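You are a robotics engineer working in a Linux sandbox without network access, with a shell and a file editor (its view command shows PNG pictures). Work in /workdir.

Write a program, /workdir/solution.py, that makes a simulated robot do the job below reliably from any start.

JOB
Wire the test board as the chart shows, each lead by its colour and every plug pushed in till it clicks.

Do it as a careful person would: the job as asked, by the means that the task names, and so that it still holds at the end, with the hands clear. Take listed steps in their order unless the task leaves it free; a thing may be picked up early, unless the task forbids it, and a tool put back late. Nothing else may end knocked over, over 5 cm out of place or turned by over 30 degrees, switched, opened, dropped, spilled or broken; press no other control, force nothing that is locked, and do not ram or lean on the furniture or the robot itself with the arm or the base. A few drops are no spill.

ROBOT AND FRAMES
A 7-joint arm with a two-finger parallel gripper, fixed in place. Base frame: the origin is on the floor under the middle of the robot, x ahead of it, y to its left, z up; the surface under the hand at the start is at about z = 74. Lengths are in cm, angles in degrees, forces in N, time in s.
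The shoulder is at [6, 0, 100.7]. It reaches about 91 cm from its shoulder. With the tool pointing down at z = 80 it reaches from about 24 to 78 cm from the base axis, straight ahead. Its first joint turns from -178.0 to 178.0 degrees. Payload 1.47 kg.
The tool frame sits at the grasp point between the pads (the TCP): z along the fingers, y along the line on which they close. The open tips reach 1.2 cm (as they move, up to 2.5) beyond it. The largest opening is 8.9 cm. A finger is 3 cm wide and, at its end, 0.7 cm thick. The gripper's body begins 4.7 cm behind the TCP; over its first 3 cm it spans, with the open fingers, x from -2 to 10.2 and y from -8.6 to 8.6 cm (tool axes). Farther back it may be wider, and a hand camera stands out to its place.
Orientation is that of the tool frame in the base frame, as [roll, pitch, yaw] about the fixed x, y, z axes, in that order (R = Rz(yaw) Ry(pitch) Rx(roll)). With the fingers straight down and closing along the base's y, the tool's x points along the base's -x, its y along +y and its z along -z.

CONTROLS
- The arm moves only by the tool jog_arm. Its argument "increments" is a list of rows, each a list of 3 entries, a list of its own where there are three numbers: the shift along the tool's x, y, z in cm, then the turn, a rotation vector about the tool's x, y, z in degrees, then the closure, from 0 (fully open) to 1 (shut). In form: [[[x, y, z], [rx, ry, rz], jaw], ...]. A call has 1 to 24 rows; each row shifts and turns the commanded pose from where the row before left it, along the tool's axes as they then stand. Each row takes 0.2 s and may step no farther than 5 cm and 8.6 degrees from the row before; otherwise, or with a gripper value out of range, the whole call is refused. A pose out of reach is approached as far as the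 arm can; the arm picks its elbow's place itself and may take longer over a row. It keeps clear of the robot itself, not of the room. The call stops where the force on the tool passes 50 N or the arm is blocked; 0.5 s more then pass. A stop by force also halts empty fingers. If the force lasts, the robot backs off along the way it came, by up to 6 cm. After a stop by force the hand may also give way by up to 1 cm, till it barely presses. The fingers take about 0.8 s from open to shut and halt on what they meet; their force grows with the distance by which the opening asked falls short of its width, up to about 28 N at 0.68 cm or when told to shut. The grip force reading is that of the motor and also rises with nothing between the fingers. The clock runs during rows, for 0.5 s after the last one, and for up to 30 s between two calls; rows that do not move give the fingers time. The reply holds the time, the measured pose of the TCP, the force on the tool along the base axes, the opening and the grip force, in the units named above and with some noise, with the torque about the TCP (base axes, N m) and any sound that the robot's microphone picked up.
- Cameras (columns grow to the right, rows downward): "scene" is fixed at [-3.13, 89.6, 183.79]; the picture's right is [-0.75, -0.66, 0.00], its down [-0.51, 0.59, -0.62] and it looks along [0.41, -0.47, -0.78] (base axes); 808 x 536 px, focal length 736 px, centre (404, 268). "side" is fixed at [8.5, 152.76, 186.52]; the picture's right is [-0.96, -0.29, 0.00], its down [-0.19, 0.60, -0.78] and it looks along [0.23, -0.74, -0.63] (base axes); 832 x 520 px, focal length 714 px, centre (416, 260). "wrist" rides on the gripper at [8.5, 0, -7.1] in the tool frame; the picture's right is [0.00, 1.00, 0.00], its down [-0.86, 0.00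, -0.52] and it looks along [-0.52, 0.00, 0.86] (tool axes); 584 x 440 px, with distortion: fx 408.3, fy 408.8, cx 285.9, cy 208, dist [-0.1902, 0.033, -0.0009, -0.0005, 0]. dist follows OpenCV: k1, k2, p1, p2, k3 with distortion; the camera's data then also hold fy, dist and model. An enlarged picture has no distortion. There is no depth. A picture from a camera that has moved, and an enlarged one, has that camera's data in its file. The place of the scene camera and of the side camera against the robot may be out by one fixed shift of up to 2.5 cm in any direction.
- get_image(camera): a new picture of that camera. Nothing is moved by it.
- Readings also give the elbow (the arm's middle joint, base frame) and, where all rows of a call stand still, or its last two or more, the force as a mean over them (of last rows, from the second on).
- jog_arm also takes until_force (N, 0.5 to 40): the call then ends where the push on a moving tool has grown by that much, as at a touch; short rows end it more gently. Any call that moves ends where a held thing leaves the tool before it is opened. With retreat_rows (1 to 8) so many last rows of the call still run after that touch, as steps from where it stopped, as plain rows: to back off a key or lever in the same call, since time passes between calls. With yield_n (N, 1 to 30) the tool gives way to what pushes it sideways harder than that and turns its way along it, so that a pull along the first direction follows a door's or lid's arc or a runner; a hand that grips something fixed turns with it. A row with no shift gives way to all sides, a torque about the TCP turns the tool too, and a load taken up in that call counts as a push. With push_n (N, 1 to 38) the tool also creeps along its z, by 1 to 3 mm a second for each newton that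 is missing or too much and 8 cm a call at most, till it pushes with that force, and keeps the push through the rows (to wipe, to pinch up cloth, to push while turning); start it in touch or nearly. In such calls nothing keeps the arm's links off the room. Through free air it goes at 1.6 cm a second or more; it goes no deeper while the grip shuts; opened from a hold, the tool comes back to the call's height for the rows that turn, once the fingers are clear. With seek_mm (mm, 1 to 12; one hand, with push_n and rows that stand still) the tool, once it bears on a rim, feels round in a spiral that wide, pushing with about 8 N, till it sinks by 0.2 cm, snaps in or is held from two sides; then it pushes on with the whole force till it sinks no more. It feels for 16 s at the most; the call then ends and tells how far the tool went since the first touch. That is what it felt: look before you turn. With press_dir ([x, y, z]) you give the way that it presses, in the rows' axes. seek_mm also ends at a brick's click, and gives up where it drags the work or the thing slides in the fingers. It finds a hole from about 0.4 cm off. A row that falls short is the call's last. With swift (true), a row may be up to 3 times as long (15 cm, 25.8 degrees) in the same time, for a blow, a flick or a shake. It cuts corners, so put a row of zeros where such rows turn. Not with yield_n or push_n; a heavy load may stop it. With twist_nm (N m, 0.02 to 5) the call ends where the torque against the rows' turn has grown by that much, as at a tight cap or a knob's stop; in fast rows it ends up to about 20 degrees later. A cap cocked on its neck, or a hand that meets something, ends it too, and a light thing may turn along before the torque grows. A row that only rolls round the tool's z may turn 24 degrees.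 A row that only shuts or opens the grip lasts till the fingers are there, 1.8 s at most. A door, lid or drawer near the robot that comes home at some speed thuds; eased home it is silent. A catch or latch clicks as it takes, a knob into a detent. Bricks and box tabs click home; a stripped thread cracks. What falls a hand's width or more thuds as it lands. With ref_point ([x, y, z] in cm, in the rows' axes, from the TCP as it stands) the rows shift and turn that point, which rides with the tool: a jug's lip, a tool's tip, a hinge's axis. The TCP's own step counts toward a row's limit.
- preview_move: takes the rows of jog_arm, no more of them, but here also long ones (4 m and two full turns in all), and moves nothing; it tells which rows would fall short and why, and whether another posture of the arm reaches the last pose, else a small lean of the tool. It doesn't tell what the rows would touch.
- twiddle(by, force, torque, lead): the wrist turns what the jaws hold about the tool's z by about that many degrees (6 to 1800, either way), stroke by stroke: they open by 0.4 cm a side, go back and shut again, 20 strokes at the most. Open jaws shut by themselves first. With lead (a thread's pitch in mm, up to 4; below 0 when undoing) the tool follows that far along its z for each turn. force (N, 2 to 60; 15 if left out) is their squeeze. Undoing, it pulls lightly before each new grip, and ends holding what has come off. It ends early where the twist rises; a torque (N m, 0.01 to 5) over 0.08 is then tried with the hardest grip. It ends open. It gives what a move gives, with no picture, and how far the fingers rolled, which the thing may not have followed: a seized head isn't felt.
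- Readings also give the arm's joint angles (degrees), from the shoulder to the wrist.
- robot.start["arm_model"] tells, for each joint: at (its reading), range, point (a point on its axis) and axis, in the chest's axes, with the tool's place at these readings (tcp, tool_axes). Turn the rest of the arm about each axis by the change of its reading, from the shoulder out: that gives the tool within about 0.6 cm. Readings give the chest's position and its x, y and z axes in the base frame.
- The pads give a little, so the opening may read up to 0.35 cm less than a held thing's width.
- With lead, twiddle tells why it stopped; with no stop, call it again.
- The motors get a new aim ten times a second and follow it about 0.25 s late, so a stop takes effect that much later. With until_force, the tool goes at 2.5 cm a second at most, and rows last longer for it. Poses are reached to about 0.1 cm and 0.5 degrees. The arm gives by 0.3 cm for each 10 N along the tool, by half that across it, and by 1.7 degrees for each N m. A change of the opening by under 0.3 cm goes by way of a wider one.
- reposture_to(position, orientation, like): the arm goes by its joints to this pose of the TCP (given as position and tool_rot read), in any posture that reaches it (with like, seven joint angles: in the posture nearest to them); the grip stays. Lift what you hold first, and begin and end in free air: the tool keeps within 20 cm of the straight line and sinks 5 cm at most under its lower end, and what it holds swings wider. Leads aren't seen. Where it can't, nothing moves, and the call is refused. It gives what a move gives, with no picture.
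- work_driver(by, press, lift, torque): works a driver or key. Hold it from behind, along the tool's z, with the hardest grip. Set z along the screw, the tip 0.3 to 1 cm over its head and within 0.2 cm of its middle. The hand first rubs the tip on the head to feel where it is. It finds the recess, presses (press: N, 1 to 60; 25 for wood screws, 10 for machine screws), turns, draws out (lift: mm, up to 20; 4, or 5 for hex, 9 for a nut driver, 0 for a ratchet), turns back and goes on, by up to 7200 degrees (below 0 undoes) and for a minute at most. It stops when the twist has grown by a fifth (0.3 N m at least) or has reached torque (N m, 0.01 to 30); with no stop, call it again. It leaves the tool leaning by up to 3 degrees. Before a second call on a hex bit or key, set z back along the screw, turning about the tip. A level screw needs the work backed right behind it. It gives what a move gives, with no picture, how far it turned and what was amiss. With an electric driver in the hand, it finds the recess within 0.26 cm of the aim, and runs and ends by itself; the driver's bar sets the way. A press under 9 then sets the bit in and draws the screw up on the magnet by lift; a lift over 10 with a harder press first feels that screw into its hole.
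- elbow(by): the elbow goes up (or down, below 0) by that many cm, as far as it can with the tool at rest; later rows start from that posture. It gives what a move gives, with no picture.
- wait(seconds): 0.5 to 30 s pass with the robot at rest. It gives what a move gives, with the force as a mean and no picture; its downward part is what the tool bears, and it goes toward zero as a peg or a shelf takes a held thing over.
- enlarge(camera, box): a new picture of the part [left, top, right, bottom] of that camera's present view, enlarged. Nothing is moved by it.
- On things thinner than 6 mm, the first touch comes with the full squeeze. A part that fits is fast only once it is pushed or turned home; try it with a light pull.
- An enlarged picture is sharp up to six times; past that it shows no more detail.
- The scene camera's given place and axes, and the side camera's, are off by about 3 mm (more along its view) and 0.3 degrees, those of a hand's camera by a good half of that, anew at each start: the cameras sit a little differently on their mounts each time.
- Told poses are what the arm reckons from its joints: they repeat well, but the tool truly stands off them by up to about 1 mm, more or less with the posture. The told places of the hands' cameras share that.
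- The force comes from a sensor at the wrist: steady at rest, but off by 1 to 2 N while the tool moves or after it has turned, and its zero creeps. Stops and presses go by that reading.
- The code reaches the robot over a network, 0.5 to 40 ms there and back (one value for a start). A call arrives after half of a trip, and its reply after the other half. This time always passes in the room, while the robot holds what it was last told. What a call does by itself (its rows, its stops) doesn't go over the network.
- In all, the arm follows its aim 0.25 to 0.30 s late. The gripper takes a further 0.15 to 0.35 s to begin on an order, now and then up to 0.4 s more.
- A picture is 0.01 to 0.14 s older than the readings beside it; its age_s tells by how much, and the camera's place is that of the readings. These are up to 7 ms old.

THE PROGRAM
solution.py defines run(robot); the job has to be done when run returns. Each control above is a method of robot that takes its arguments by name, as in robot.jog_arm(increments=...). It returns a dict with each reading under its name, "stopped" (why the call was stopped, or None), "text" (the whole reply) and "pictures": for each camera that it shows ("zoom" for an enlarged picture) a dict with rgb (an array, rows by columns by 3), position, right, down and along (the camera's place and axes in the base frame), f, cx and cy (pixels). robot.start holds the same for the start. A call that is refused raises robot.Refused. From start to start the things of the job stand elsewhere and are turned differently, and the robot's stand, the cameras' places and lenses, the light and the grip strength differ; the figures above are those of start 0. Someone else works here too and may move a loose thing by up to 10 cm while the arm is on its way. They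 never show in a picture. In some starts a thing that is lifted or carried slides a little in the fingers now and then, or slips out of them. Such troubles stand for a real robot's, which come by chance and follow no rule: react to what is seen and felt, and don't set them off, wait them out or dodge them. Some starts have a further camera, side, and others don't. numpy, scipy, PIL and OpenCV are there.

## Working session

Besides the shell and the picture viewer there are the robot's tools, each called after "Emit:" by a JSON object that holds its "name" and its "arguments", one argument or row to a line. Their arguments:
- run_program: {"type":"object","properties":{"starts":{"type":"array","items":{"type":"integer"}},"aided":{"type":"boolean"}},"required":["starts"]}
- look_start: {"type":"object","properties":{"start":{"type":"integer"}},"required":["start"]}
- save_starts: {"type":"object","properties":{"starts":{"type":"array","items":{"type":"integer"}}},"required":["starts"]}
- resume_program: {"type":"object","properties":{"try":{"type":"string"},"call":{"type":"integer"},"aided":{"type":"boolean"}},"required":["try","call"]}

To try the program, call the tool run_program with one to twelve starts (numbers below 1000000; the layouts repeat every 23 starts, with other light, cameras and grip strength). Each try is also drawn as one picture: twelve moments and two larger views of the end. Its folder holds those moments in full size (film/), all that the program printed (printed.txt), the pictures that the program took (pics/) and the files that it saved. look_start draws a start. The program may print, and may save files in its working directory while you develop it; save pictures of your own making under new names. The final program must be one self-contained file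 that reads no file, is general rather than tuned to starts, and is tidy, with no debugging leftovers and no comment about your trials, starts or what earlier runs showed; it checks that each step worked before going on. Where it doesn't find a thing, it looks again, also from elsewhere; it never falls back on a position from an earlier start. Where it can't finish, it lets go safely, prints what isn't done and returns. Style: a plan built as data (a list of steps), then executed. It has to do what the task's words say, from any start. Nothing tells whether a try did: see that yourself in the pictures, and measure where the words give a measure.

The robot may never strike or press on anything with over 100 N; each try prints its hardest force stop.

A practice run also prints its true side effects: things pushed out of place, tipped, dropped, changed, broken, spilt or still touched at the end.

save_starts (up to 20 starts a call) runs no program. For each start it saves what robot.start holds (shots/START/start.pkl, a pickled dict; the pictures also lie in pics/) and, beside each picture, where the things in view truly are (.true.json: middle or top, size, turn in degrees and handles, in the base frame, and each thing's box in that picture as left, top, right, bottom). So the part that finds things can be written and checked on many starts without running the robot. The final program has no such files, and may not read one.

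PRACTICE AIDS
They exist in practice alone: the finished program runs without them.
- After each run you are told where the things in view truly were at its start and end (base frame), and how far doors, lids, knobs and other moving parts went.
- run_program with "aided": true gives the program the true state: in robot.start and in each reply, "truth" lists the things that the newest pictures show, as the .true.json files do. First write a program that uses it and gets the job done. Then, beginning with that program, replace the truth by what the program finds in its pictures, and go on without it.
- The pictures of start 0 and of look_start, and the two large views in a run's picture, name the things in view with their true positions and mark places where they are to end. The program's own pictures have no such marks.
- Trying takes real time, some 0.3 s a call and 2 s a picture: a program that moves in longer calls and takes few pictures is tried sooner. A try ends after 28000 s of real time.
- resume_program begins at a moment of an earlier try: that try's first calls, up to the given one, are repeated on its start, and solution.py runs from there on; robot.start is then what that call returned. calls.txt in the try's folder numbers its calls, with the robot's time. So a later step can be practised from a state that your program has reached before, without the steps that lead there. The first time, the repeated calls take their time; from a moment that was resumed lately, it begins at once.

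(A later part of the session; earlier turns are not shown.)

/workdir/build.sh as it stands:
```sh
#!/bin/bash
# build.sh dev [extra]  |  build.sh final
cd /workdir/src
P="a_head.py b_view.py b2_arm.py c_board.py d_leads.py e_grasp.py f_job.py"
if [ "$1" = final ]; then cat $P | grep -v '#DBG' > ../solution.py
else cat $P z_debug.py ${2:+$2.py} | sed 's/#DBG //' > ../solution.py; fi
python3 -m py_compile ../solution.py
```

```bash
cd /workdir; cat src/e_grasp.py; cat src/z_debug.py
```

```text
# ---------------------------------------------------------------- choosing grasps

@functools.lru_cache(maxsize=None)
def hand_points(opening):
    """Points along the edges of the hand's parts, in the tool frame."""
    points = []
    for corners in hand_parts(opening):
        for i, j in {tuple(sorted(edge)) for face in ConvexHull(corners).simplices
                     for edge in itertools.combinations(face, 2)}:
            gap = 0.7 if corners[:, 2].max() > -7 else 2.0
            points.append(np.linspace(corners[i], corners[j], int(np.linalg.norm(corners[i] - corners[j]) / gap) + 2))
    points = np.concatenate(points)
    return points[np.unique(np.round(points / 0.3), axis=0, return_index=True)[1]]


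def board_distance(points):
    """How far each point is from the board and the chart; exact where they are near."""
    distance = -points[..., 0] + BASE_PLATE[0][0]
    near = distance < 1.5
    close = points[near]
    distance[near] = np.min([box_distance(close, box) for box in BOARD_BOXES]
                            + [box_distance(CHART.local(close), CHART_SHEET)], axis=0)
    return distance


def clearance(tool, opening):
    return board_distance(tool.apply(hand_points(round(opening, 1)))).min()


def obstacles(scene, colour, around, spare, reach=8.0):
    """Points near a place, with their weights and whether a sliding finger would push them aside.

    The lead's own parts within `spare` of the place are left out."""
    groups = [(scene.clutter, 2.0, np.inf, None)] + [(plug.points(), 2.0, -np.inf, plug.colour) for plug in scene.loose]
    stiff_cable = grid(np.arange(-4.8, -2.5, 0.3), [0], [0]).reshape(-1, 3)
    groups += [(np.r_[plug.points(), plug.pose.apply(stiff_cable)], 3.0, np.inf, plug.colour) for plug in scene.seated]
    for name, cable in scene.cables.items():
        leg = (cable[:, 0] > -9.0) & (cable[:, 2] > 2.2)
        groups += [(cable[leg], 2.0, np.inf, name), (cable[~leg], 1.0, 0.65, name)]
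    points, weights, yields = [], [], []
    for group, weight, yields_above, name in groups:
        distance = np.linalg.norm((group - around)[:, :2], axis=1)
        points.append(group[(distance < reach) & (distance > (spare if name == colour else -1))])
        weights.append(np.full(len(points[-1]), weight))
        yields.append(points[-1][:, 2] > yields_above)
    return np.concatenate(points), np.concatenate(weights), np.concatenate(yields)


def crowding(places, axes, openings, points, weights, shutting=True):
    """For each hand pose, how badly the fingers would land on these points or shut on them."""
    x, y, z = np.moveaxis((np.float32(points)[None] - np.float32(places)[:, None]) @ np.float32(axes), -1, 0)
    x, y = np.abs(x), np.abs(y) - np.float32(openings)[:, None] / 2
    plate = np.minimum(FINGER_HALF_WIDTH - x, FINGER_TIP - z)
    caught = np.minimum(plate, -y)
    touched = np.max([np.minimum(plate, np.minimum(y, FINGER_THICKNESS - y)),
                      np.minimum(np.minimum(0.9 - x, 1.55 - z), np.minimum(y, 1.3 - y)),
                      np.minimum(np.minimum(0.7 - x, -0.2 - 0.8 * y - z), np.minimum(y, 5.1 - y))], axis=0)
    return (3.0 * shutting * (weights * ramp(caught, -0.3, 0.1)).max(axis=1, initial=0)
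            + 2.0 * (weights * ramp(touched, -0.4, 0.1)).max(axis=1, initial=0))


def ways_in(scene, plug, places, axes, openings, costs):
    """For each grasp, the best way in and how crowded it is: straight down, or down nearby and along the plug."""
    centre, cable = plug.pose.p, scene.cables[plug.colour]
    points, weights, yields = obstacles(scene, plug.colour, centre, 4.0)
    crowded, slides = crowding(places, axes, openings, points, weights), np.zeros_like(places)
    if (costs + crowded).min() > 1.2:
        pushed = crowding(places, axes, openings, points, weights * np.where(yields, 0.25, 1.0))
        chosen = np.argsort(costs + pushed)[:200]
        points, weights, yields = obstacles(scene, plug.colour, centre, 8.0, 10.0)
        own = cable[np.abs(np.linalg.norm(cable - centre, axis=1) - 5.3) < 2.7]
        for length in (2.5, -2.5, 4.0, -4.0, 5.5, -5.5):
            slide = length * unit(plug.pose.R[:, 0] * [1, 1, 0])
            entry = places[chosen] - slide, axes[chosen], openings[chosen]
            midway = places[chosen] - slide / 2, axes[chosen], openings[chosen]
            total = (0.7 + 0.1 * abs(length) + pushed[chosen] + crowding(*entry, points, weights)
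                     + crowding(*midway, points, weights * (weights > 1) * ~yields)
                     + crowding(*entry, own, 0.7, shutting=False))
            better = total < crowded[chosen]
            crowded[chosen[better]], slides[chosen[better]] = total[better], slide
    return slides, crowded


def repeats(places, axes, failures):
    """For each hand pose, a cost for being much like those that have failed."""
    return sum(2.5 * (np.linalg.norm(places - pose.p, axis=1) < 0.8) * (np.sum(axes * pose.R, axis=(1, 2)) > 2.95)
               for pose in failures)


def place_hands(target, options):
    """Hand poses astride a target, for rows of (heading, lean, roll, opening, tip height, ahead, aside).

    The tip height is that of the fingers' lowest corner over the table; ahead is how far their
    front corners lie beyond the target's middle."""
    heading, lean, roll, opening, height, ahead, aside = options.T
    axes = Rotation.from_euler("ZXY", np.c_[heading, roll, -lean], degrees=True).as_matrix() * [1, -1, -1]
    forward = np.c_[np.cos(np.radians(heading)), np.sin(np.radians(heading)), 0 * heading]
    sag = np.abs(axes[:, 2, 0]) * FINGER_HALF_WIDTH + np.abs(axes[:, 2, 1]) * (opening / 2 + FINGER_THICKNESS)
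    rules = np.stack([np.tile(Z, (len(options), 1)), forward, axes[:, :, 1]], axis=1)
    wanted = np.c_[height + sag - target[2], ahead - FINGER_HALF_WIDTH * np.sum(axes[:, :, 0] * forward, axis=1), aside]
    tips = target + np.linalg.solve(rules, wanted[..., None])[..., 0]
    return tips - FINGER_TIP * axes[:, :, 2], axes


def bite(places, axes, sides):
    """For each hand pose, the share of the two given sets of points that the worse pad covers."""
    x, _, z = np.moveaxis((sides.reshape(-1, 3)[None] - places[:, None]) @ axes, -1, 0)
    covered = ramp(np.abs(x), 1.6, 1.3) * ramp(z, FINGER_TIP, FINGER_TIP - 0.25)
    return covered.reshape(len(places), 2, -1).mean(axis=2).min(axis=1)


@dataclass
class Move:
    """A way to handle a plug: with no opening the shut fingers rake it out from the board."""
    cost: float
    plug: Plug
    tool: Pose
    opening: float = 0.0
    slide: np.ndarray = field(default_factory=lambda: np.zeros(3))  # the fingers' last stretch, along the table
    socket: str = None  # None if the hold only serves to shift the plug
    landing: Pose = None  # where to dangle the lead, if it has to be laid anew first


def best_feasible(arm, costs, move_at):
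    """The cheapest of these moves that is in reach and keeps off the board, or None."""
    best, solved = None, 0
    for index in np.argsort(costs):
        if costs[index] >= (best.cost if best else 30) or solved > 40:
            break
        move = move_at(index)
        room = clearance(move.tool, move.opening)
        move.cost += 3 * max(0.0, 0.55 - room)
        if room > 0.12 and (best is None or move.cost < best.cost):
            entry = move.tool.shifted(-move.slide)
            way = [withdrawn(move.tool)] + ([entry, withdrawn(entry)] if move.slide.any() else [])
            if all(clearance(pose, move.opening) > 0.12 for pose in way):
                solved += 1
                if all(map(arm.reaches, [move.tool] + way)):
                    best = move
    return best


def withdrawn(tool, distance=3.5):
    return tool.shifted(-distance * tool.R[:, 2])


def home_pose(arm, socket, held):
    """A tool pose in reach that has the held plug home in a socket, rolled about its pin if need be; or None."""
    for roll in (0, 14, -14, 28, -28):
        tool = seat(socket) @ Pose(R=turn(X, roll)) @ held.inverse()
        if clearance(tool, RELEASE_OPENING) < 0.05:
            return None
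        if arm.reaches(tool, least_bend=38) and arm.reaches(tool.shifted(3 * Z - 4 * X)):
            return tool
    return None


def drooped(held, degrees):
    """A held plug's pose if it pointed lower by this much, with its pin's tip where it was."""
    tip = Pose((BODY[0] + PIN_LENGTH) * X)
    return held @ tip @ Pose(R=turn(Y, degrees)) @ tip.inverse()


def squared(held):
    """A held plug's pose as the flat pads leave it: midway between them and parallel to them."""
    x = unit(held.R[:, 0] * [1, 0, 1])
    return Pose(held.p * [1, 0, 1], np.c_[x, -Y, np.cross(x, -Y)])


def against_board(plug):
    """Whether a loose plug lies so near the sockets that seated plugs would shut it in."""
    return plug.pose.p[0] > -6.2 and abs(plug.pose.p[1]) < 28.5


def lies_under(scene, plug):
    """Whether another lead lies across this plug."""
    points, _, _ = obstacles(scene, plug.colour, plug.pose.p, 9.0)
    x, y, z = plug.pose.local(points).T
    return np.sum((np.abs(x) < 2.3) & (np.abs(y) < 0.6) & (z > 0.4) & (z < 3.0)) >= 3


def plug_grasp(arm, scene, plug, socket, shift_cost, failures):
    """The best grasp of a plug: one that can seat it in this socket, or for a further cost one that can shift it."""
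    pose = plug.pose
    tilt = np.degrees(np.arcsin(pose.R[2, 1]))
    heights = [0.05, 0.5, 0.75] if pose.p[2] < 1.5 else [max(0.05, pose.p[2] - drop) for drop in (1.3, 0.7, 0.2)]
    turned = {0: (28, 20, 12, 3), 180: (3, 15)}
    options = np.array([(pose.heading + flip, lean + pose.pitch * (-1 if flip else 1), roll, opening, height, ahead, aside)
                        for flip, leans in turned.items() for lean in leans
                        for roll in (0, -7, 7, -13, 13, -19, 19)
                        for opening, aside in ((2.8, 0), (2.1, 0), (2.1, -0.15), (2.1, 0.15))
                        for height in heights for ahead in (1.1, 0.5, -0.3, 2.2, 3.1)
                        if lean < 15 or abs(roll) < 15])
    places, axes = place_hands(pose.p, options)
    sides = np.array([grid(np.linspace(-1.3, 1.3, 7), [y], np.linspace(-0.5, 0.55, 6)) for y in (-0.7, 0.7)])
    hold = bite(places, axes, pose.apply(sides.reshape(2, -1, 3)))
    options, places, axes, hold = (values[hold > 0.05] for values in (options, places, axes, hold))
    heading, lean, roll, opening, height, ahead, aside = options.T
    flipped = heading != pose.heading
    skew = np.abs(roll - np.where(flipped, -tilt, tilt))
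    seats = ~flipped & (ahead < 1.2) & (hold > 0.2) & (skew < 10) & (lean - pose.pitch > 8)
    stances = np.c_[lean, height, ahead]
    for stance in np.unique(stances[seats], axis=0):
        alike = np.flatnonzero(seats & (stances == stance).all(axis=1))
        straightest = alike[np.argmin(skew[alike])]
        held = squared(Pose(places[straightest], axes[straightest]).inverse() @ pose)
        seats[alike] = home_pose(arm, socket, held) is not None
    costs = (shift_cost * ~seats + 6 * np.maximum(0.33 - hold, 0) + 0.04 * skew + 0.015 * np.abs(lean - 22)
             + 0.5 * (2.8 - opening) + 1.5 * np.abs(aside) + 0.2 * np.abs(ahead - 1.1) + repeats(places, axes, failures))
    slides, crowded = ways_in(scene, plug, places, axes, opening, costs)
    costs += crowded + 1.0 * lies_under(scene, plug)
    return best_feasible(arm, costs, lambda i: Move(costs[i], plug, Pose(places[i], axes[i]), opening[i], slides[i],
                                                    socket if seats[i] else None))


def rake_stroke(arm, scene, plug, failures):
    """The best place for the shut fingers between the board and a plug's lead, or None."""
    centre, cable = plug.pose.p, scene.cables[plug.colour]
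    own = np.r_[plug.points(), cable[np.linalg.norm(cable - centre, axis=1) < 10]]
    others = np.concatenate([other.points() for other in scene.plugs if other is not plug] + [scene.clutter])
    spots = grid(np.arange(-7.0, -1.0, 0.2), centre[1] + np.arange(-8, 8.1, 0.8), [0.0]).reshape(-1, 3)

    def swept(points, half_width):
        offsets = points[None] - spots[:, None]
        return (np.abs(offsets[..., 1]) < half_width) & (offsets[..., 0] < 0) & (points[:, 0] > RAKE_END - 1.5)

    caught = swept(own, 1.0) & (own[:, 2] < 2.0)
    lever = np.where(caught, np.linalg.norm(own - centre, axis=1), np.inf).min(axis=1)
    gap = spots[:, 0] - np.where(caught, own[:, 0], -np.inf).max(axis=1)
    spot_costs = 2.5 + 0.2 * lever + 0.5 * np.abs(gap - 1.0) + 1.0 * swept(others, 2.0).any(axis=1)
    places, axes, costs = [], [], []
    for side, roll in itertools.product((1, -1), (15, 25, 35, 43)):
        hand = hand_axes(90 * side, 0, -roll * side)
        corner = hand @ [0, -side * FINGER_THICKNESS, FINGER_TIP]
        places.append(spots[spot_costs < 8] + RAKE_HEIGHT * Z - corner)
        axes.append(np.tile(hand, (len(places[-1]), 1, 1)))
        costs.append(spot_costs[spot_costs < 8] + 0.015 * roll)
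    places, axes, costs = map(np.concatenate, (places, axes, costs))
    shut = np.zeros(len(costs))
    costs += crowding(places, axes, shut, *obstacles(scene, None, centre, 0.0, 11.0)[:2]) + repeats(places, axes, failures)
    return best_feasible(arm, costs, lambda i: Move(costs[i], plug, Pose(places[i], axes[i])))


def bother(scene, colour, lying):
    """How much the other leads would be in the way of a plug that is laid down so."""
    points, weights, _ = obstacles(scene, colour, lying.p, 9.0)
    x, y, z = lying.local(points).T
    gap = np.maximum(np.abs(x + 0.3) - 2.4, np.abs(y) - 0.7)
    return (weights * (ramp(gap, 0.7, 0.1) + ramp(gap, 2.2, 1.2) * np.where(z > -0.1, 1.0, 0.3))).max(initial=0)


def resting_place(arm, scene, colour, held, side, anchor, rng):
    """A tool pose that lays the held plug on a free spot with its cable well stretched, or None.

    side is +1 if the plug is the lead's left end; anchor is where the other end is fast, if it is."""
    here = (arm.pose @ held).p
    found = []
    for spot in grid(np.arange(-18, -7.4, 0.75), np.arange(-34, 36.1, 1.0), [BODY[2]]).reshape(-1, 3):
        way = np.linalg.norm((spot - here)[:2])
        if anchor is None:
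            facing, fits = side, -4 < side * (spot[1] - here[1]) - max(here[0] - spot[0], 0) < 9
        else:
            facing = np.sign(spot[1] - anchor[1])
            fits = abs(spot[1] - anchor[1]) > STRETCH - 4 and np.linalg.norm(spot - anchor) < CABLE_LENGTH - 3
        for heading in (90, 65, 40) if fits else ():
            lying = Pose(spot, turn(Z, facing * heading))
            found.append((bother(scene, colour, lying) + 0.06 * way + 0.01 * abs(heading - 75) + 0.4 * rng.random()
                          + 0.5 * max(0.0, spot[0] + 8.5), lying))
    for _, lying in sorted(found, key=lambda item: item[0])[:80]:
        tool, regrasp = lying @ held.inverse(), Pose(lying.p + 3 * Z, hand_axes(lying.heading, 12))
        if clearance(tool, RELEASE_OPENING) > 0.5 and arm.reaches(tool) and arm.reaches(regrasp):
            return tool
    return None


def aloft(x, y, side):
    """Poses for the plug by which a lead dangles: first pointing to one side, then such as are easier to reach."""
    return [Pose(np.array([x, y, DANGLE_HEIGHT]), turn(Z, side * heading) @ turn(Y, -pitch))
            for heading, pitch in ((88, 0), (60, 15), (35, 25), (10, 30))]


def landing_place(arm, scene, plug, sockets, rng):
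    """Where to hold one end of a dangling lead so that the other comes down on a free spot.

    Returns the socket for the held end and the held plug's pose, which points the way to go; or None."""
    found = []
    for (socket, side), stretch, x in itertools.product(zip(sockets, (1, -1)), (27, 30, 33), (-8, -10.5, -13, -15.5)):
        y = SOCKETS[socket] - side * stretch
        for top in aloft(x, y, side) if abs(y) < 34 else ():
            tail = Pose(np.array([x - 7.0 * top.R[0, 0], y, BODY[2]]), turn(Z, -90 * side))
            cost = (bother(scene, plug.colour, tail) + 0.1 * abs(tail.p[0] + 11) + 0.5 * max(0.0, -16 - tail.p[0])
                    + top.R[0, 0] + 0.01 * abs(y - plug.pose.p[1]) + 0.5 * rng.random())
            found.append((cost, socket, top))
    usual_hold = Pose(np.array([-1.2, 0.0, 2.7]), hand_axes(0, 16))
    return next(((socket, top) for _, socket, top in sorted(found, key=lambda item: item[0])
                 if arm.reaches(top @ usual_hold)), None)


import pickle, time
np.set_printoptions(precision=2, suppress=True, linewidth=200)
_LOG = {"n": 0, "t": 0.0, "f": None, "last": None}
COL = {'red': (0, 0, 255), 'yellow': (0, 220, 255), 'green': (0, 200, 0), 'blue': (255, 80, 0), 'white': (255, 255, 255)}
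def log(*a):
    with open("log.txt", "a") as f:
        print("%d t%.0f" % (_LOG["n"], _LOG["t"]), *a, *(["cpu %.1f" % time.process_time()] if a[0] in ("drift", "seen", "MOVE") else []), file=f)
def _bgr(rgb): return np.ascontiguousarray(np.clip(rgb, 0, 255).astype(np.uint8)[:, :, ::-1])
class Logged:
    def __init__(s, robot): s.r = robot; s.start = robot.start; s.Refused = robot.Refused; s.arm = None; s.calls = {}
    def __getattr__(s, name):
        def f(**k):
            if _LOG["t"] > 1700 and not _LOG.get("over"): _LOG["over"] = 1; raise SystemExit("dev time cap")
            _LOG["n"] += 1
            try: r = getattr(s.r, name)(**k)
            except s.r.Refused as e:
                log("  REFUSED", name, e); raise
            _LOG["t"] = r.get("time", _LOG["t"]); _LOG["last"] = r
            if r.get("truth"): _LOG["truth"] = r["truth"]
            s.calls[_LOG["n"]] = {a: b for a, b in r.items() if a not in ("pictures", "text")}
            if name not in ("get_image", "enlarge"):
                P = _LOG["arm"].frame.inverse() @ tool_pose(r) if "arm" in _LOG else tool_pose(r)
                log("  .", name[:4], len(k.get("increments", [])), {a: b for a, b in k.items() if a in ("until_force", "push_n")} or "", P.p,
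                    "F", r["contact_force"], "o", r["opening"], "q", np.round(r["joint angles"]).astype(int), r.get("heard", ""), (r["stopped"] or "")[:110])
            return r
        return f
_init = Arm.__init__
def _arm_init(self, robot): _init(self, robot); _LOG["arm"] = self
Arm.__init__ = _arm_init
def draw_scene(S, V, k=10):
    P = grid(np.arange(6, -30, -1 / k), np.arange(46, -46, -1 / k), [0.3])[:, :, 0]
    im = np.zeros(P.shape[:2] + (3,), np.float32); best = np.full(P.shape[:2], 1e9)
    for v in V:
        d = np.linalg.norm(P - v.camera.p, axis=-1); d[v.sample(v.hand.astype(np.uint8), P, 1.) > 0] = 1e9; m = d < best; best[m] = d[m]; im[m] = v.colours(P[m], 0)
    im = _bgr(im * 0.6); px = lambda p: (int((46 - p[1]) * k), int((6 - p[0]) * k))
    for c, pts in S.cables.items():
        for p in pts: cv2.circle(im, px(p), 1, COL[c] if p[2] < 0.6 else (255, 0, 255) if p[2] < 1.2 else (255, 255, 0) if p[2] < 2.5 else (0, 128, 255), -1)
    for g in S.plugs:
        q = g.pose.apply([[1.5, .7, 0], [2.4, 0, 0], [1.5, -.7, 0], [-1.5, -.7, 0], [-1.5, .7, 0]]); cv2.polylines(im, [np.array([px(p) for p in q])], True, COL[g.colour], 1)
        cv2.putText(im, g.socket or '%.1f' % g.pose.p[2], px(g.pose.p + [2, 1, 0]), 0, .4, (255, 255, 255))
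    return im
def debug_scene(w, views):
    im = draw_scene(w.scene, views); cv2.putText(im, str(_LOG["n"]), (5, 20), 0, .7, (255, 255, 255))
    _LOG["im"] = (im, "scene_%03d.jpg" % _LOG["n"]); cv2.imwrite(_LOG["im"][1], im)
    a = w.arm
    pickle.dump(dict(frame=(a.frame.p, a.frame.R), off=a.camera_offset, calls=w.robot.calls, wiring=w.wiring,
                     start={k: v for k, v in w.robot.start.items() if k != "pictures"}), open("state.pkl", "wb"))
    sc = {k: max(plug_scores(views, c, seat(k).p[None], seat(k).R[None])[0] for c in COLOURS) for k in SOCKETS}
    log("seat scores min in %.2f max out %.2f" % (min([v for k, v in sc.items() if k in w.clicked] + [9]), max([v for k, v in sc.items() if k not in w.clicked] + [-9])))
    log("SCENE", "; ".join("%s %.1f %.1f %.1f %d" % (g.colour[0], *g.pose.p, g.pose.heading) for g in w.scene.loose))
def debug_grasp(g):
    R = g.tool.R
    log("MOVE", g.plug.colour, g.plug.pose.p, g.socket, g.landing and g.landing.p, "cost %.2f" % g.cost, "o", g.opening, "slide %.1f" % (g.slide @ g.plug.pose.R[:, 0]), "tool", g.tool.p, "lean %.0f roll %.0f" % (np.degrees(np.arcsin(R[2, 0])), np.degrees(np.arcsin(-R[2, 1]))),
        "held", g.plug and g.tool.local(g.plug.pose.p))
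    im, name = _LOG["im"]
    for part in hand_parts(g.opening)[0:6:3]:
        q = g.tool.apply(part[part[:, 2] > 2])[[0, 1, 3, 2]]
        cv2.polylines(im, [np.array([(int((46 - p[1]) * 10), int((6 - p[0]) * 10)) for p in q])], True, (0, 0, 0), 2)
    cv2.imwrite(name, im)
def debug_fit(name, view, colour, pose, before, support, extra):
    d = before.inverse() @ pose
    log("FIT", name, colour, "shift", d.p, "turn", Rotation.from_matrix(d.R).as_rotvec(degrees=True), "support", support, extra)
    im = _bgr(view.rgb)
    for P, c in ((before, (255, 0, 255)), (pose, (0, 0, 0))):
        cv2.polylines(im, [cv2.convexHull(np.round(view.project(P.apply(BODY_SURFACE)) * 8).astype(np.int32))], True, c, 1, cv2.LINE_AA, 3)
    cv2.circle(im, tuple(int(a) for a in view.project(pose.apply([2.4, 0, 0]))), 3, (0, 0, 255), -1)
    cv2.putText(im, "%d %s" % (_LOG["n"], name), (5, 25), 0, .8, (255, 255, 255), 2)
    cv2.imwrite("fit_%03d_%s.jpg" % (_LOG["n"], name), im)
def true_plugs(w):
    T = _LOG.get("truth") or []
    if isinstance(T, dict): T = T.get("things", [])
    return [(t["name"][:-5], w.arm.frame.local(t["centre"]), t) for t in T if t["name"].endswith("plug")]
def debug_hand(w, held):
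    a = w.arm; expected = a.pose @ held
    view = w.close_view(expected.p, 3.4)
    T = sorted(true_plugs(w), key=lambda t: np.linalg.norm(t[1] - expected.p))
    if T: log("TRUE in hand", T[0][0], expected.local(T[0][1]), T[0][2].get("tilt"), T[0][2].get("size"), "o", a.opening)
    im = _bgr(view.rgb)
    cv2.polylines(im, [cv2.convexHull(np.round(view.project(expected.apply(BODY_SURFACE)) * 8).astype(np.int32))], True, (255, 0, 255), 1, cv2.LINE_AA, 3)
    cv2.putText(im, "%d hand" % _LOG["n"], (5, 25), 0, .8, (255, 255, 255), 2)
    cv2.imwrite("fit_%03d_hand.jpg" % _LOG["n"], im)
    pickle.dump(dict(tool=(a.pose.p, a.pose.R), held=(held.p, held.R), frame=(a.frame.p, a.frame.R), off=a.camera_offset, true=T[:1], o=a.opening), open("hand_%03d.pkl" % _LOG["n"], "wb"))
```

```bash
cd /workdir; cp -r src src_v6; ./build.sh dev
```

```text
(no output)
```

Emit:
{"name": "run_program", "arguments": {
  "starts": [20,22,38,48,32,44,36,39],
  "aided": true
}}

```text
start 20: the program ran to its end; ended at 949 s after 406 calls; force stops 0; side effects: none; picture: runs/020_start20/film.png
truly, at the start (base frame, cm): yellow lead middle [27.8, 41.0, 74.3]; yellow plug middle [7.3, 40.3, 74.7], turned -6.0 degrees; yellow plug middle [48.2, 41.7, 74.7], turned 36.0 degrees; white lead middle [16.8, 43.4, 74.3]; white plug middle [-3.6, 42.1, 74.7], turned 32.0 degrees; white plug middle [37.2, 42.6, 74.7], turned -144.0 degrees; red lead middle [30.6, 47.3, 74.3]; red plug middle [10.2, 49.2, 74.7], turned -1.0 degrees; red plug middle [51.0, 45.4, 74.7], turned -30.0 degrees; green lead middle [17.1, 53.7, 74.4]; green plug middle [-3.2, 51.3, 74.7], turned -33.0 degrees; green plug middle [37.1, 57.8, 74.7], turned 27.0 degrees; blue lead middle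 [28.5, 54.9, 74.3]; blue plug middle [8.0, 56.3, 74.7], turned -100.0 degrees; blue plug middle [48.9, 53.6, 74.7], turned 12.0 degrees; test board middle [23.1, 63.5, 81.5], turned 1.0 degrees
truly, at the end (base frame, cm): yellow lead middle [23.1, 48.7, 76.8]; yellow plug middle [11.2, 57.9, 78.0], turned -7.0 degrees; yellow plug middle [34.8, 58.2, 78.0], turned -12.0 degrees; white lead middle [36.0, 48.6, 76.3]; white plug middle [46.8, 58.3, 78.0], turned 158.0 degrees; white plug middle [24.7, 58.0, 78.0], turned -5.0 degrees; red lead middle [10.0, 48.1, 76.3]; red plug middle [-0.4, 57.8, 78.0], turned 45.0 degrees; red plug middle [20.2, 58.0, 78.0], turned -38.0 degrees; green lead middle [34.5, 47.6, 75.8]; green plug middle [40.8, 58.2, 78.0], turned 21.0 degrees; green plug middle [29.1, 58.1, 77.9], turned -64.0 degrees; blue lead middle [11.0, 47.3, 75.8]; blue plug middle [15.7, 57.9, 78.0], turned 178.0 degrees; blue plug middle [5.6, 57.8, 78.0], turned -175.0 degrees; cool pack middle [68.5, 60.2, 74.8], turned 0.0 degrees
The board is wired as the chart shows.

start 22: the program ran to its end; ended at 1072 s after 445 calls; force stops 0; side effects: none; picture: runs/020_start22/film.png
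truly, at the start (base frame, cm): yellow lead middle [41.0, 1.4, 74.3]; yellow plug middle [40.8, 21.8, 74.7], turned -95.0 degrees; yellow plug middle [41.3, -19.1, 74.7], turned -78.0 degrees; white lead middle [43.3, 21.6, 74.3]; white plug middle [42.7, 42.1, 74.7], turned -86.0 degrees; white plug middle [44.0, 1.1, 74.7], turned -94.0 degrees; red lead middle [48.0, 8.2, 74.3]; red plug middle [48.2, 28.6, 74.7], turned -91.0 degrees; red plug middle [47.7, -12.3, 74.7], turned -96.0 degrees; green lead middle [50.5, 17.5, 74.3]; green plug middle [49.1, 37.9, 74.7], turned -84.0 degrees; green plug middle [52.0, -2.9, 74.7], turned -92.0 degrees; blue lead middle [57.0, 6.6, 74.3]; blue plug middle [56.8, 27.0, 74.7], turned -106.0 degrees; blue plug middle [57.3, -13.9, 74.7], turned -80.0 degrees; cool pack middle [60.2, -33.5, 74.8], turned -90.0 degrees
truly, at the end (base frame, cm): yellow lead middle [49.6, 12.5, 76.7]; yellow plug middle [58.6, 24.5, 77.9], turned -27.0 degrees; yellow plug middle [59.2, 0.9, 78.0], turned -108.0 degrees; white lead middle [49.7, -0.1, 76.5]; white plug middle [58.9, 11.0, 78.0], turned -84.0 degrees; white plug middle [59.4, -11.1, 78.0], turned -98.0 degrees; red lead middle [48.7, 25.2, 76.3]; red plug middle [58.7, 15.5, 78.0], turned 92.0 degrees; red plug middle [58.4, 36.1, 78.0], turned 108.0 degrees; green lead middle [48.6, 0.5, 75.9]; green plug middle [59.0, 6.5, 78.0], turned -63.0 degrees; green plug middle [59.3, -5.1, 78.0], turned -136.0 degrees; blue lead middle [48.0, 25.0, 75.9]; blue plug middle [58.7, 20.0, 78.0], turned -61.0 degrees; blue plug middle [58.5, 30.1, 78.0], turned 173.0 degrees; pan buffer middle [53.7, 57.5, 75.5], turned 180.0 degrees
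Starting over with the red lead: the fingers shut to 0.75 cm on the red plug
The board is wired as the chart shows.

start 38: the program ran to its end; ended at 895 s after 399 calls; force stops 0; side effects: none; picture: runs/020_start38/film.png
truly, at the start (base frame, cm): yellow lead middle [52.4, 5.8, 74.6]; yellow plug middle [65.7, 21.2, 74.9], turned -47.0 degrees; yellow plug middle [38.5, -9.2, 74.7], turned 137.0 degrees; white lead middle [58.8, 12.6, 74.4]; white plug middle [73.0, 27.4, 74.7], turned 151.0 degrees; white plug middle [44.8, -2.2, 75.3], turned -17.0 degrees; red lead middle [56.8, 1.0, 74.5]; red plug middle [75.2, 8.7, 75.0], turned 109.0 degrees; red plug middle [43.0, -13.2, 74.7], turned -32.0 degrees; green lead middle [63.1, 5.7, 74.3]; green plug middle [76.3, 21.3, 74.7], turned -123.0 degrees; green plug middle [50.3, -10.3, 74.7], turned -156.0 degrees; blue lead middle [62.8, -1.2, 74.3]; blue plug middle [77.8, 12.8, 74.7], turned 43.0 degrees; blue plug middle [47.9, -15.2, 74.7], turned -20.0 degrees; cool pack middle [36.6, -34.4, 74.8], turned -135.0 degrees
truly, at the end (base frame, cm): yellow lead middle [60.5, 4.9, 76.8]; yellow plug middle [58.6, -9.5, 78.0], turned -158.0 degrees; yellow plug middle [75.7, 6.6, 78.0], turned 16.0 degrees; white lead middle [53.5, -2.7, 78.1]; white plug middle [65.8, -2.6, 78.0], turned -5.0 degrees; white plug middle [49.8, -17.7, 78.0], turned -131.0 degrees; red lead middle [70.0, 14.6, 76.2]; red plug middle [69.2, 0.5, 78.0], turned -165.0 degrees; red plug middle [84.2, 14.6, 78.0], turned -140.0 degrees; green lead middle [52.1, -1.4, 76.1]; green plug middle [62.6, -5.7, 78.0], turned -67.0 degrees; green plug middle [54.2, -13.7, 78.0], turned 62.0 degrees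; blue lead middle [68.8, 14.7, 75.7]; blue plug middle [72.5, 3.5, 78.0], turned -120.0 degrees; blue plug middle [79.8, 10.6, 77.9], turned 91.0 degrees; pan buffer middle [96.3, 34.5, 75.5], turned 135.0 degrees
Starting over with the yellow lead: a pose is out of reach
The board is wired as the chart shows.

start 48: the program ran to its end; ended at 1303 s after 557 calls; force stops 0; side effects: none; picture: runs/020_start48/film.png
truly, at the start (base frame, cm): yellow lead middle [43.2, 11.6, 74.4]; yellow plug middle [37.2, 31.0, 74.7], turned -38.0 degrees; yellow plug middle [45.5, -8.4, 74.7], turned -51.0 degrees; white lead middle [46.4, 31.5, 74.3]; white plug middle [45.3, 51.8, 74.7], turned -72.0 degrees; white plug middle [46.0, 11.1, 74.7], turned -94.0 degrees; red lead middle [51.7, 12.2, 74.3]; red plug middle [48.4, 32.3, 74.7], turned 56.0 degrees; red plug middle [54.0, -8.0, 74.7], turned -64.0 degrees; green lead middle [43.5, 20.9, 74.4]; green plug middle [49.7, 40.3, 74.8], turned -112.0 degrees; green plug middle [38.0, 1.1, 74.7], turned -15.0 degrees; blue lead middle [51.6, 19.5, 74.4]; blue plug middle [51.8, 40.0, 74.7], turned -105.0 degrees; blue plug middle [51.8, -1.0, 74.7], turned -76.0 degrees; cool pack middle [55.2, -23.5, 74.8], turned -90.0 degrees
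truly, at the end (base frame, cm): yellow lead middle [43.8, 23.4, 76.2]; yellow plug middle [53.0, 11.7, 78.0], turned 58.0 degrees; yellow plug middle [52.9, 35.3, 78.0], turned -94.0 degrees; white lead middle [43.7, 10.8, 75.8]; white plug middle [53.0, 21.8, 78.0], turned -74.0 degrees; white plug middle [53.0, -0.3, 78.0], turned 107.0 degrees; red lead middle [43.3, 36.2, 75.8]; red plug middle [52.9, 46.9, 78.0], turned -41.0 degrees; red plug middle [53.0, 26.3, 78.0], turned -98.0 degrees; green lead middle [42.3, 11.6, 76.0]; green plug middle [53.0, 5.7, 78.0], turned -36.0 degrees; green plug middle [52.9, 17.3, 78.0], turned -62.0 degrees; blue lead middle [42.3, 35.8, 75.9]; blue plug middle [53.0, 30.8, 78.0], turned -62.0 degrees; blue plug middle [52.9, 41.0, 78.0], turned -98.0 degrees; pan buffer middle [48.7, 67.5, 75.5], turned 180.0 degrees
Starting over with the red lead: the fingers met something beside the plug
Starting over with the red lead: the fingers met something beside the plug
Starting over with the red lead: the fingers met something beside the plug
The board is wired as the chart shows.

start 32: the program ran to its end; ended at 1301 s after 514 calls; force stops 0; side effects: none; picture: runs/020_start32/film.png
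truly, at the start (base frame, cm): yellow lead middle [36.9, 4.1, 74.4]; yellow plug middle [43.4, 23.3, 74.7], turned -107.0 degrees; yellow plug middle [35.6, -15.7, 74.7], turned -130.0 degrees; white lead middle [38.8, 19.5, 74.3]; white plug middle [37.0, 39.9, 74.7], turned -82.0 degrees; white plug middle [41.2, -0.8, 74.7], turned -101.0 degrees; red lead middle [48.8, 5.0, 74.3]; red plug middle [54.8, 24.5, 74.7], turned -115.0 degrees; red plug middle [46.4, -15.2, 74.7], turned -131.0 degrees; green lead middle [47.4, 11.0, 74.5]; green plug middle [45.5, 31.0, 74.7], turned -176.0 degrees; green plug middle [54.9, -7.7, 75.0], turned 16.0 degrees; blue lead middle [53.4, 7.5, 74.3]; blue plug middle [52.8, 28.0, 74.7], turned 111.0 degrees; blue plug middle [53.8, -13.0, 74.7], turned 94.0 degrees; cool pack middle [55.2, -33.5, 74.8], turned -90.0 degrees
truly, at the end (base frame, cm): yellow lead middle [45.8, 6.3, 76.4]; yellow plug middle [54.8, -4.6, 78.0], turned 88.0 degrees; yellow plug middle [54.7, 19.0, 78.0], turned -21.0 degrees; white lead middle [45.2, -5.4, 76.6]; white plug middle [54.8, 5.5, 78.0], turned 89.0 degrees; white plug middle [54.9, -16.5, 78.0], turned 90.0 degrees; red lead middle [45.0, 20.2, 75.8]; red plug middle [54.8, 10.0, 78.0], turned -46.0 degrees; red plug middle [54.7, 30.6, 78.0], turned 172.0 degrees; green lead middle [45.9, -0.7, 76.1]; green plug middle [54.8, 1.1, 78.0], turned 83.0 degrees; green plug middle [54.8, -10.5, 78.0], turned 98.0 degrees; blue lead middle [44.4, 18.5, 75.9]; blue plug middle [54.7, 24.7, 78.0], turned 19.0 degrees; blue plug middle [54.8, 14.5, 78.0], turned 133.0 degrees; pan buffer middle [48.7, 57.5, 75.5], turned 180.0 degrees
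Starting over with the green lead: the fingers met something beside the plug
Starting over with the green lead: the fingers met something beside the plug
Starting over with the green lead: the fingers met something beside the plug
The board is wired as the chart shows.

start 44: the program ran to its end; ended at 901 s after 364 calls; force stops 0; side effects: none; picture: runs/020_start44/film.png
truly, at the start (base frame, cm): yellow lead middle [35.1, -13.1, 74.3]; yellow plug middle [49.5, 1.4, 74.7], turned -140.0 degrees; yellow plug middle [20.6, -27.7, 74.7], turned -124.0 degrees; white lead middle [40.1, -15.5, 74.3]; white plug middle [53.9, -0.3, 74.7], turned -130.0 degrees; white plug middle [26.3, -30.6, 74.7], turned -138.0 degrees; red lead middle [39.7, -24.3, 74.3]; red plug middle [53.3, -9.1, 74.7], turned -133.0 degrees; red plug middle [26.0, -39.5, 74.7], turned -137.0 degrees; green lead middle [53.2, -16.2, 74.3]; green plug middle [68.3, -2.4, 74.7], turned -136.0 degrees; green plug middle [38.0, -30.0, 74.7], turned -144.0 degrees; blue lead middle [43.8, -27.2, 74.3]; blue plug middle [58.7, -13.2, 74.7], turned -153.0 degrees; blue plug middle [29.0, -41.3, 74.7], turned -128.0 degrees; cool pack middle [18.9, -59.2, 74.8], turned -135.0 degrees
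truly, at the end (base frame, cm): yellow lead middle [47.0, -16.4, 76.4]; yellow plug middle [61.8, -14.8, 77.9], turned -63.0 degrees; yellow plug middle [44.9, -31.2, 78.0], turned 59.0 degrees; white lead middle [37.7, -24.9, 76.5]; white plug middle [36.2, -39.5, 78.0], turned 28.0 degrees; white plug middle [52.2, -24.2, 78.0], turned 51.0 degrees; red lead middle [56.0, -6.9, 76.3]; red plug middle [70.2, -6.8, 78.0], turned -122.0 degrees; red plug middle [55.4, -21.1, 78.0], turned 48.0 degrees; green lead middle [37.3, -24.0, 75.8]; green plug middle [48.9, -27.3, 78.0], turned 24.0 degrees; green plug middle [40.5, -35.4, 78.0], turned 85.0 degrees; blue lead middle [54.1, -8.0, 75.8]; blue plug middle [58.6, -18.0, 78.0], turned -102.0 degrees; blue plug middle [65.9, -11.0, 78.0], turned 50.0 degrees; pan buffer middle [78.6, 9.8, 75.5], turned 135.0 degrees
The board is wired as the chart shows.

start 36: the program ran to its end; ended at 1080 s after 446 calls; force stops 0; side effects: none; picture: runs/020_start36/film.png
truly, at the start (base frame, cm): yellow lead middle [46.1, 18.4, 74.3]; yellow plug middle [46.8, 38.9, 74.7], turned -62.0 degrees; yellow plug middle [45.4, -2.0, 74.7], turned -80.0 degrees; white lead middle [52.3, 26.6, 74.3]; white plug middle [54.1, 47.0, 74.7], turned 93.0 degrees; white plug middle [50.5, 6.2, 74.7], turned -178.0 degrees; red lead middle [55.8, 10.9, 74.5]; red plug middle [44.9, 28.0, 74.9], turned 25.0 degrees; red plug middle [62.7, -8.2, 74.7], turned -157.0 degrees; green lead middle [57.2, 27.7, 74.4]; green plug middle [57.8, 48.1, 74.7], turned -19.0 degrees; green plug middle [54.4, 7.5, 74.8], turned -104.0 degrees; blue lead middle [61.8, 22.4, 74.3]; blue plug middle [62.1, 42.9, 74.7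], turned -107.0 degrees; blue plug middle [61.5, 1.9, 74.7], turned -61.0 degrees; cool pack middle [65.2, -23.5, 74.8], turned -90.0 degrees
truly, at the end (base frame, cm): yellow lead middle [55.5, 22.8, 76.5]; yellow plug middle [64.9, 11.1, 78.0], turned 103.0 degrees; yellow plug middle [64.6, 34.7, 78.0], turned 92.0 degrees; white lead middle [55.4, 10.1, 76.5]; white plug middle [64.8, 21.2, 78.0], turned -87.0 degrees; white plug middle [65.1, -0.9, 78.0], turned -86.0 degrees; red lead middle [54.7, 35.8, 76.3]; red plug middle [64.6, 25.7, 78.0], turned -92.0 degrees; red plug middle [64.4, 46.3, 78.0], turned 111.0 degrees; green lead middle [54.5, 11.6, 75.8]; green plug middle [64.8, 16.7, 78.0], turned -44.0 degrees; green plug middle [65.0, 5.1, 78.0], turned -132.0 degrees; blue lead middle [53.9, 35.3, 75.9]; blue plug middle [64.6, 30.2, 78.0], turned -61.0 degrees; blue plug middle [64.5, 40.3, 78.0], turned 101.0 degrees; pan buffer middle [58.7, 67.5, 75.5], turned 180.0 degrees
Starting over with the yellow lead: the fingers shut to 0.0 cm on the yellow plug
The board is wired as the chart shows.

start 39: the program ran to its end; ended at 885 s after 371 calls; force stops 0; side effects: none; picture: runs/020_start39/film.png
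truly, at the start (base frame, cm): yellow lead middle [44.3, -18.8, 74.3]; yellow plug middle [59.1, -4.6, 74.7], turned -142.0 degrees; yellow plug middle [29.6, -33.0, 74.7], turned -125.0 degrees; white lead middle [53.9, -17.9, 74.3]; white plug middle [69.0, -4.1, 74.7], turned -136.0 degrees; white plug middle [38.8, -31.7, 74.7], turned -144.0 degrees; red lead middle [46.7, -28.6, 74.3]; red plug middle [62.0, -15.0, 74.7], turned -139.0 degrees; red plug middle [31.3, -42.2, 74.7], turned -143.0 degrees; green lead middle [58.3, -24.5, 74.3]; green plug middle [73.9, -11.3, 74.7], turned -138.0 degrees; green plug middle [42.6, -37.7, 74.7], turned -146.0 degrees; blue lead middle [51.2, -38.0, 74.3]; blue plug middle [64.8, -22.6, 74.7], turned -148.0 degrees; blue plug middle [37.8, -53.4, 74.7], turned -122.0 degrees; test board middle [64.2, -33.5, 81.5], turned -135.0 degrees
truly, at the end (base frame, cm): yellow lead middle [53.9, -23.0, 76.9]; yellow plug middle [68.8, -21.2, 78.0], turned 46.0 degrees; yellow plug middle [52.2, -37.9, 78.0], turned 48.0 degrees; white lead middle [44.7, -31.8, 76.4]; white plug middle [43.7, -46.4, 78.0], turned 40.0 degrees; white plug middle [59.3, -30.8, 78.0], turned 68.0 degrees; red lead middle [62.7, -13.5, 76.5]; red plug middle [62.5, -27.6, 78.0], turned -91.0 degrees; red plug middle [77.0, -13.0, 78.0], turned -136.0 degrees; green lead middle [45.1, -30.1, 75.8]; green plug middle [47.9, -42.2, 78.0], turned -36.0 degrees; green plug middle [56.2, -34.0, 78.0], turned 114.0 degrees; blue lead middle [61.6, -13.3, 75.9]; blue plug middle [65.6, -24.4, 78.0], turned -118.0 degrees; blue plug middle [72.8, -17.2, 78.0], turned 49.0 degrees; cool pack middle [26.0, -66.3, 74.8], turned -135.0 degrees
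The board is wired as the chart shows.
```

```bash
cd /workdir; ls runs/020_start20 | grep -v -E "^(fit|hand|scene)_" ; for r in runs/020_*; do echo "== $r"; grep -E "TROUBLE|SNAG|REFUSED|pop" $r/log.txt | grep -v "pops 0" | cut -c1-170; grep " pushed" $r/log.txt | grep -v snap | cut -c1-150; echo "moves: $(grep -c MOVE $r/log.txt), dangles $(grep MOVE $r/log.txt | grep -c '46\.')"; done
```

```text
calls.txt
film
film.png
log.txt
pics
printed.txt
solution.py
state.pkl
== runs/020_start20
172 t408 pushed 3.0 [0.06 0.16 0.61] [] roll -0
moves: 11, dangles 5
== runs/020_start22
266 t667 TROUBLE the fingers shut to 0.75 cm on the red plug
75 t189 pushed 3.0 [-0.19  0.1   0.34] [] roll -0
198 t498 pushed 3.0 [-0.35  0.1   0.21] [] roll -0
moves: 12, dangles 5
== runs/020_start32
231 t605 TROUBLE the fingers met something beside the plug
254 t652 TROUBLE the fingers met something beside the plug
276 t696 TROUBLE the fingers met something beside the plug
299 t738   . jog_ 9 {'until_force': 25.0} [ -5.8  -17.6    5.53] F [0.0, -0.2, -0.2] o 1.4 q [-17   9   7 147  29   5 -39] pop 
386 t987 pushed 3.0 [-0.33 -0.09 -0.03] [] roll -0
391 t1011 pushed 10.0 [-0.48 -0.09  0.01] [] roll -0
moves: 15, dangles 6
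== runs/020_start36
326 t798 TROUBLE the fingers shut to 0.0 cm on the yellow plug
moves: 13, dangles 5
== runs/020_start38
317 t723 TROUBLE a pose is out of reach
156 t339 pushed 3.0 [-0.02  0.02  0.34] [] roll -0
moves: 12, dangles 5
== runs/020_start39
189 t478 pushed 3.0 [-0.14 -0.27  0.04] [] roll -0
194 t503 pushed 10.0 [-0.33 -0.27  0.11] [] roll 14
294 t731 pushed 3.0 [-0.09 -0.07  0.45] [] roll -0
moves: 10, dangles 4
== runs/020_start44
moves: 10, dangles 4
== runs/020_start48
118 t256 TROUBLE the fingers met something beside the plug
141 t304   . jog_ 9 {'until_force': 25.0} [-5.73 23.52  5.48] F [0.0, 0.1, -0.1] o 1.4 q [ 54  36  -3 100 -25  33  70] pop 
183 t436 TROUBLE the fingers met something beside the plug
205 t482 TROUBLE the fingers met something beside the plug
moves: 18, dangles 5
```

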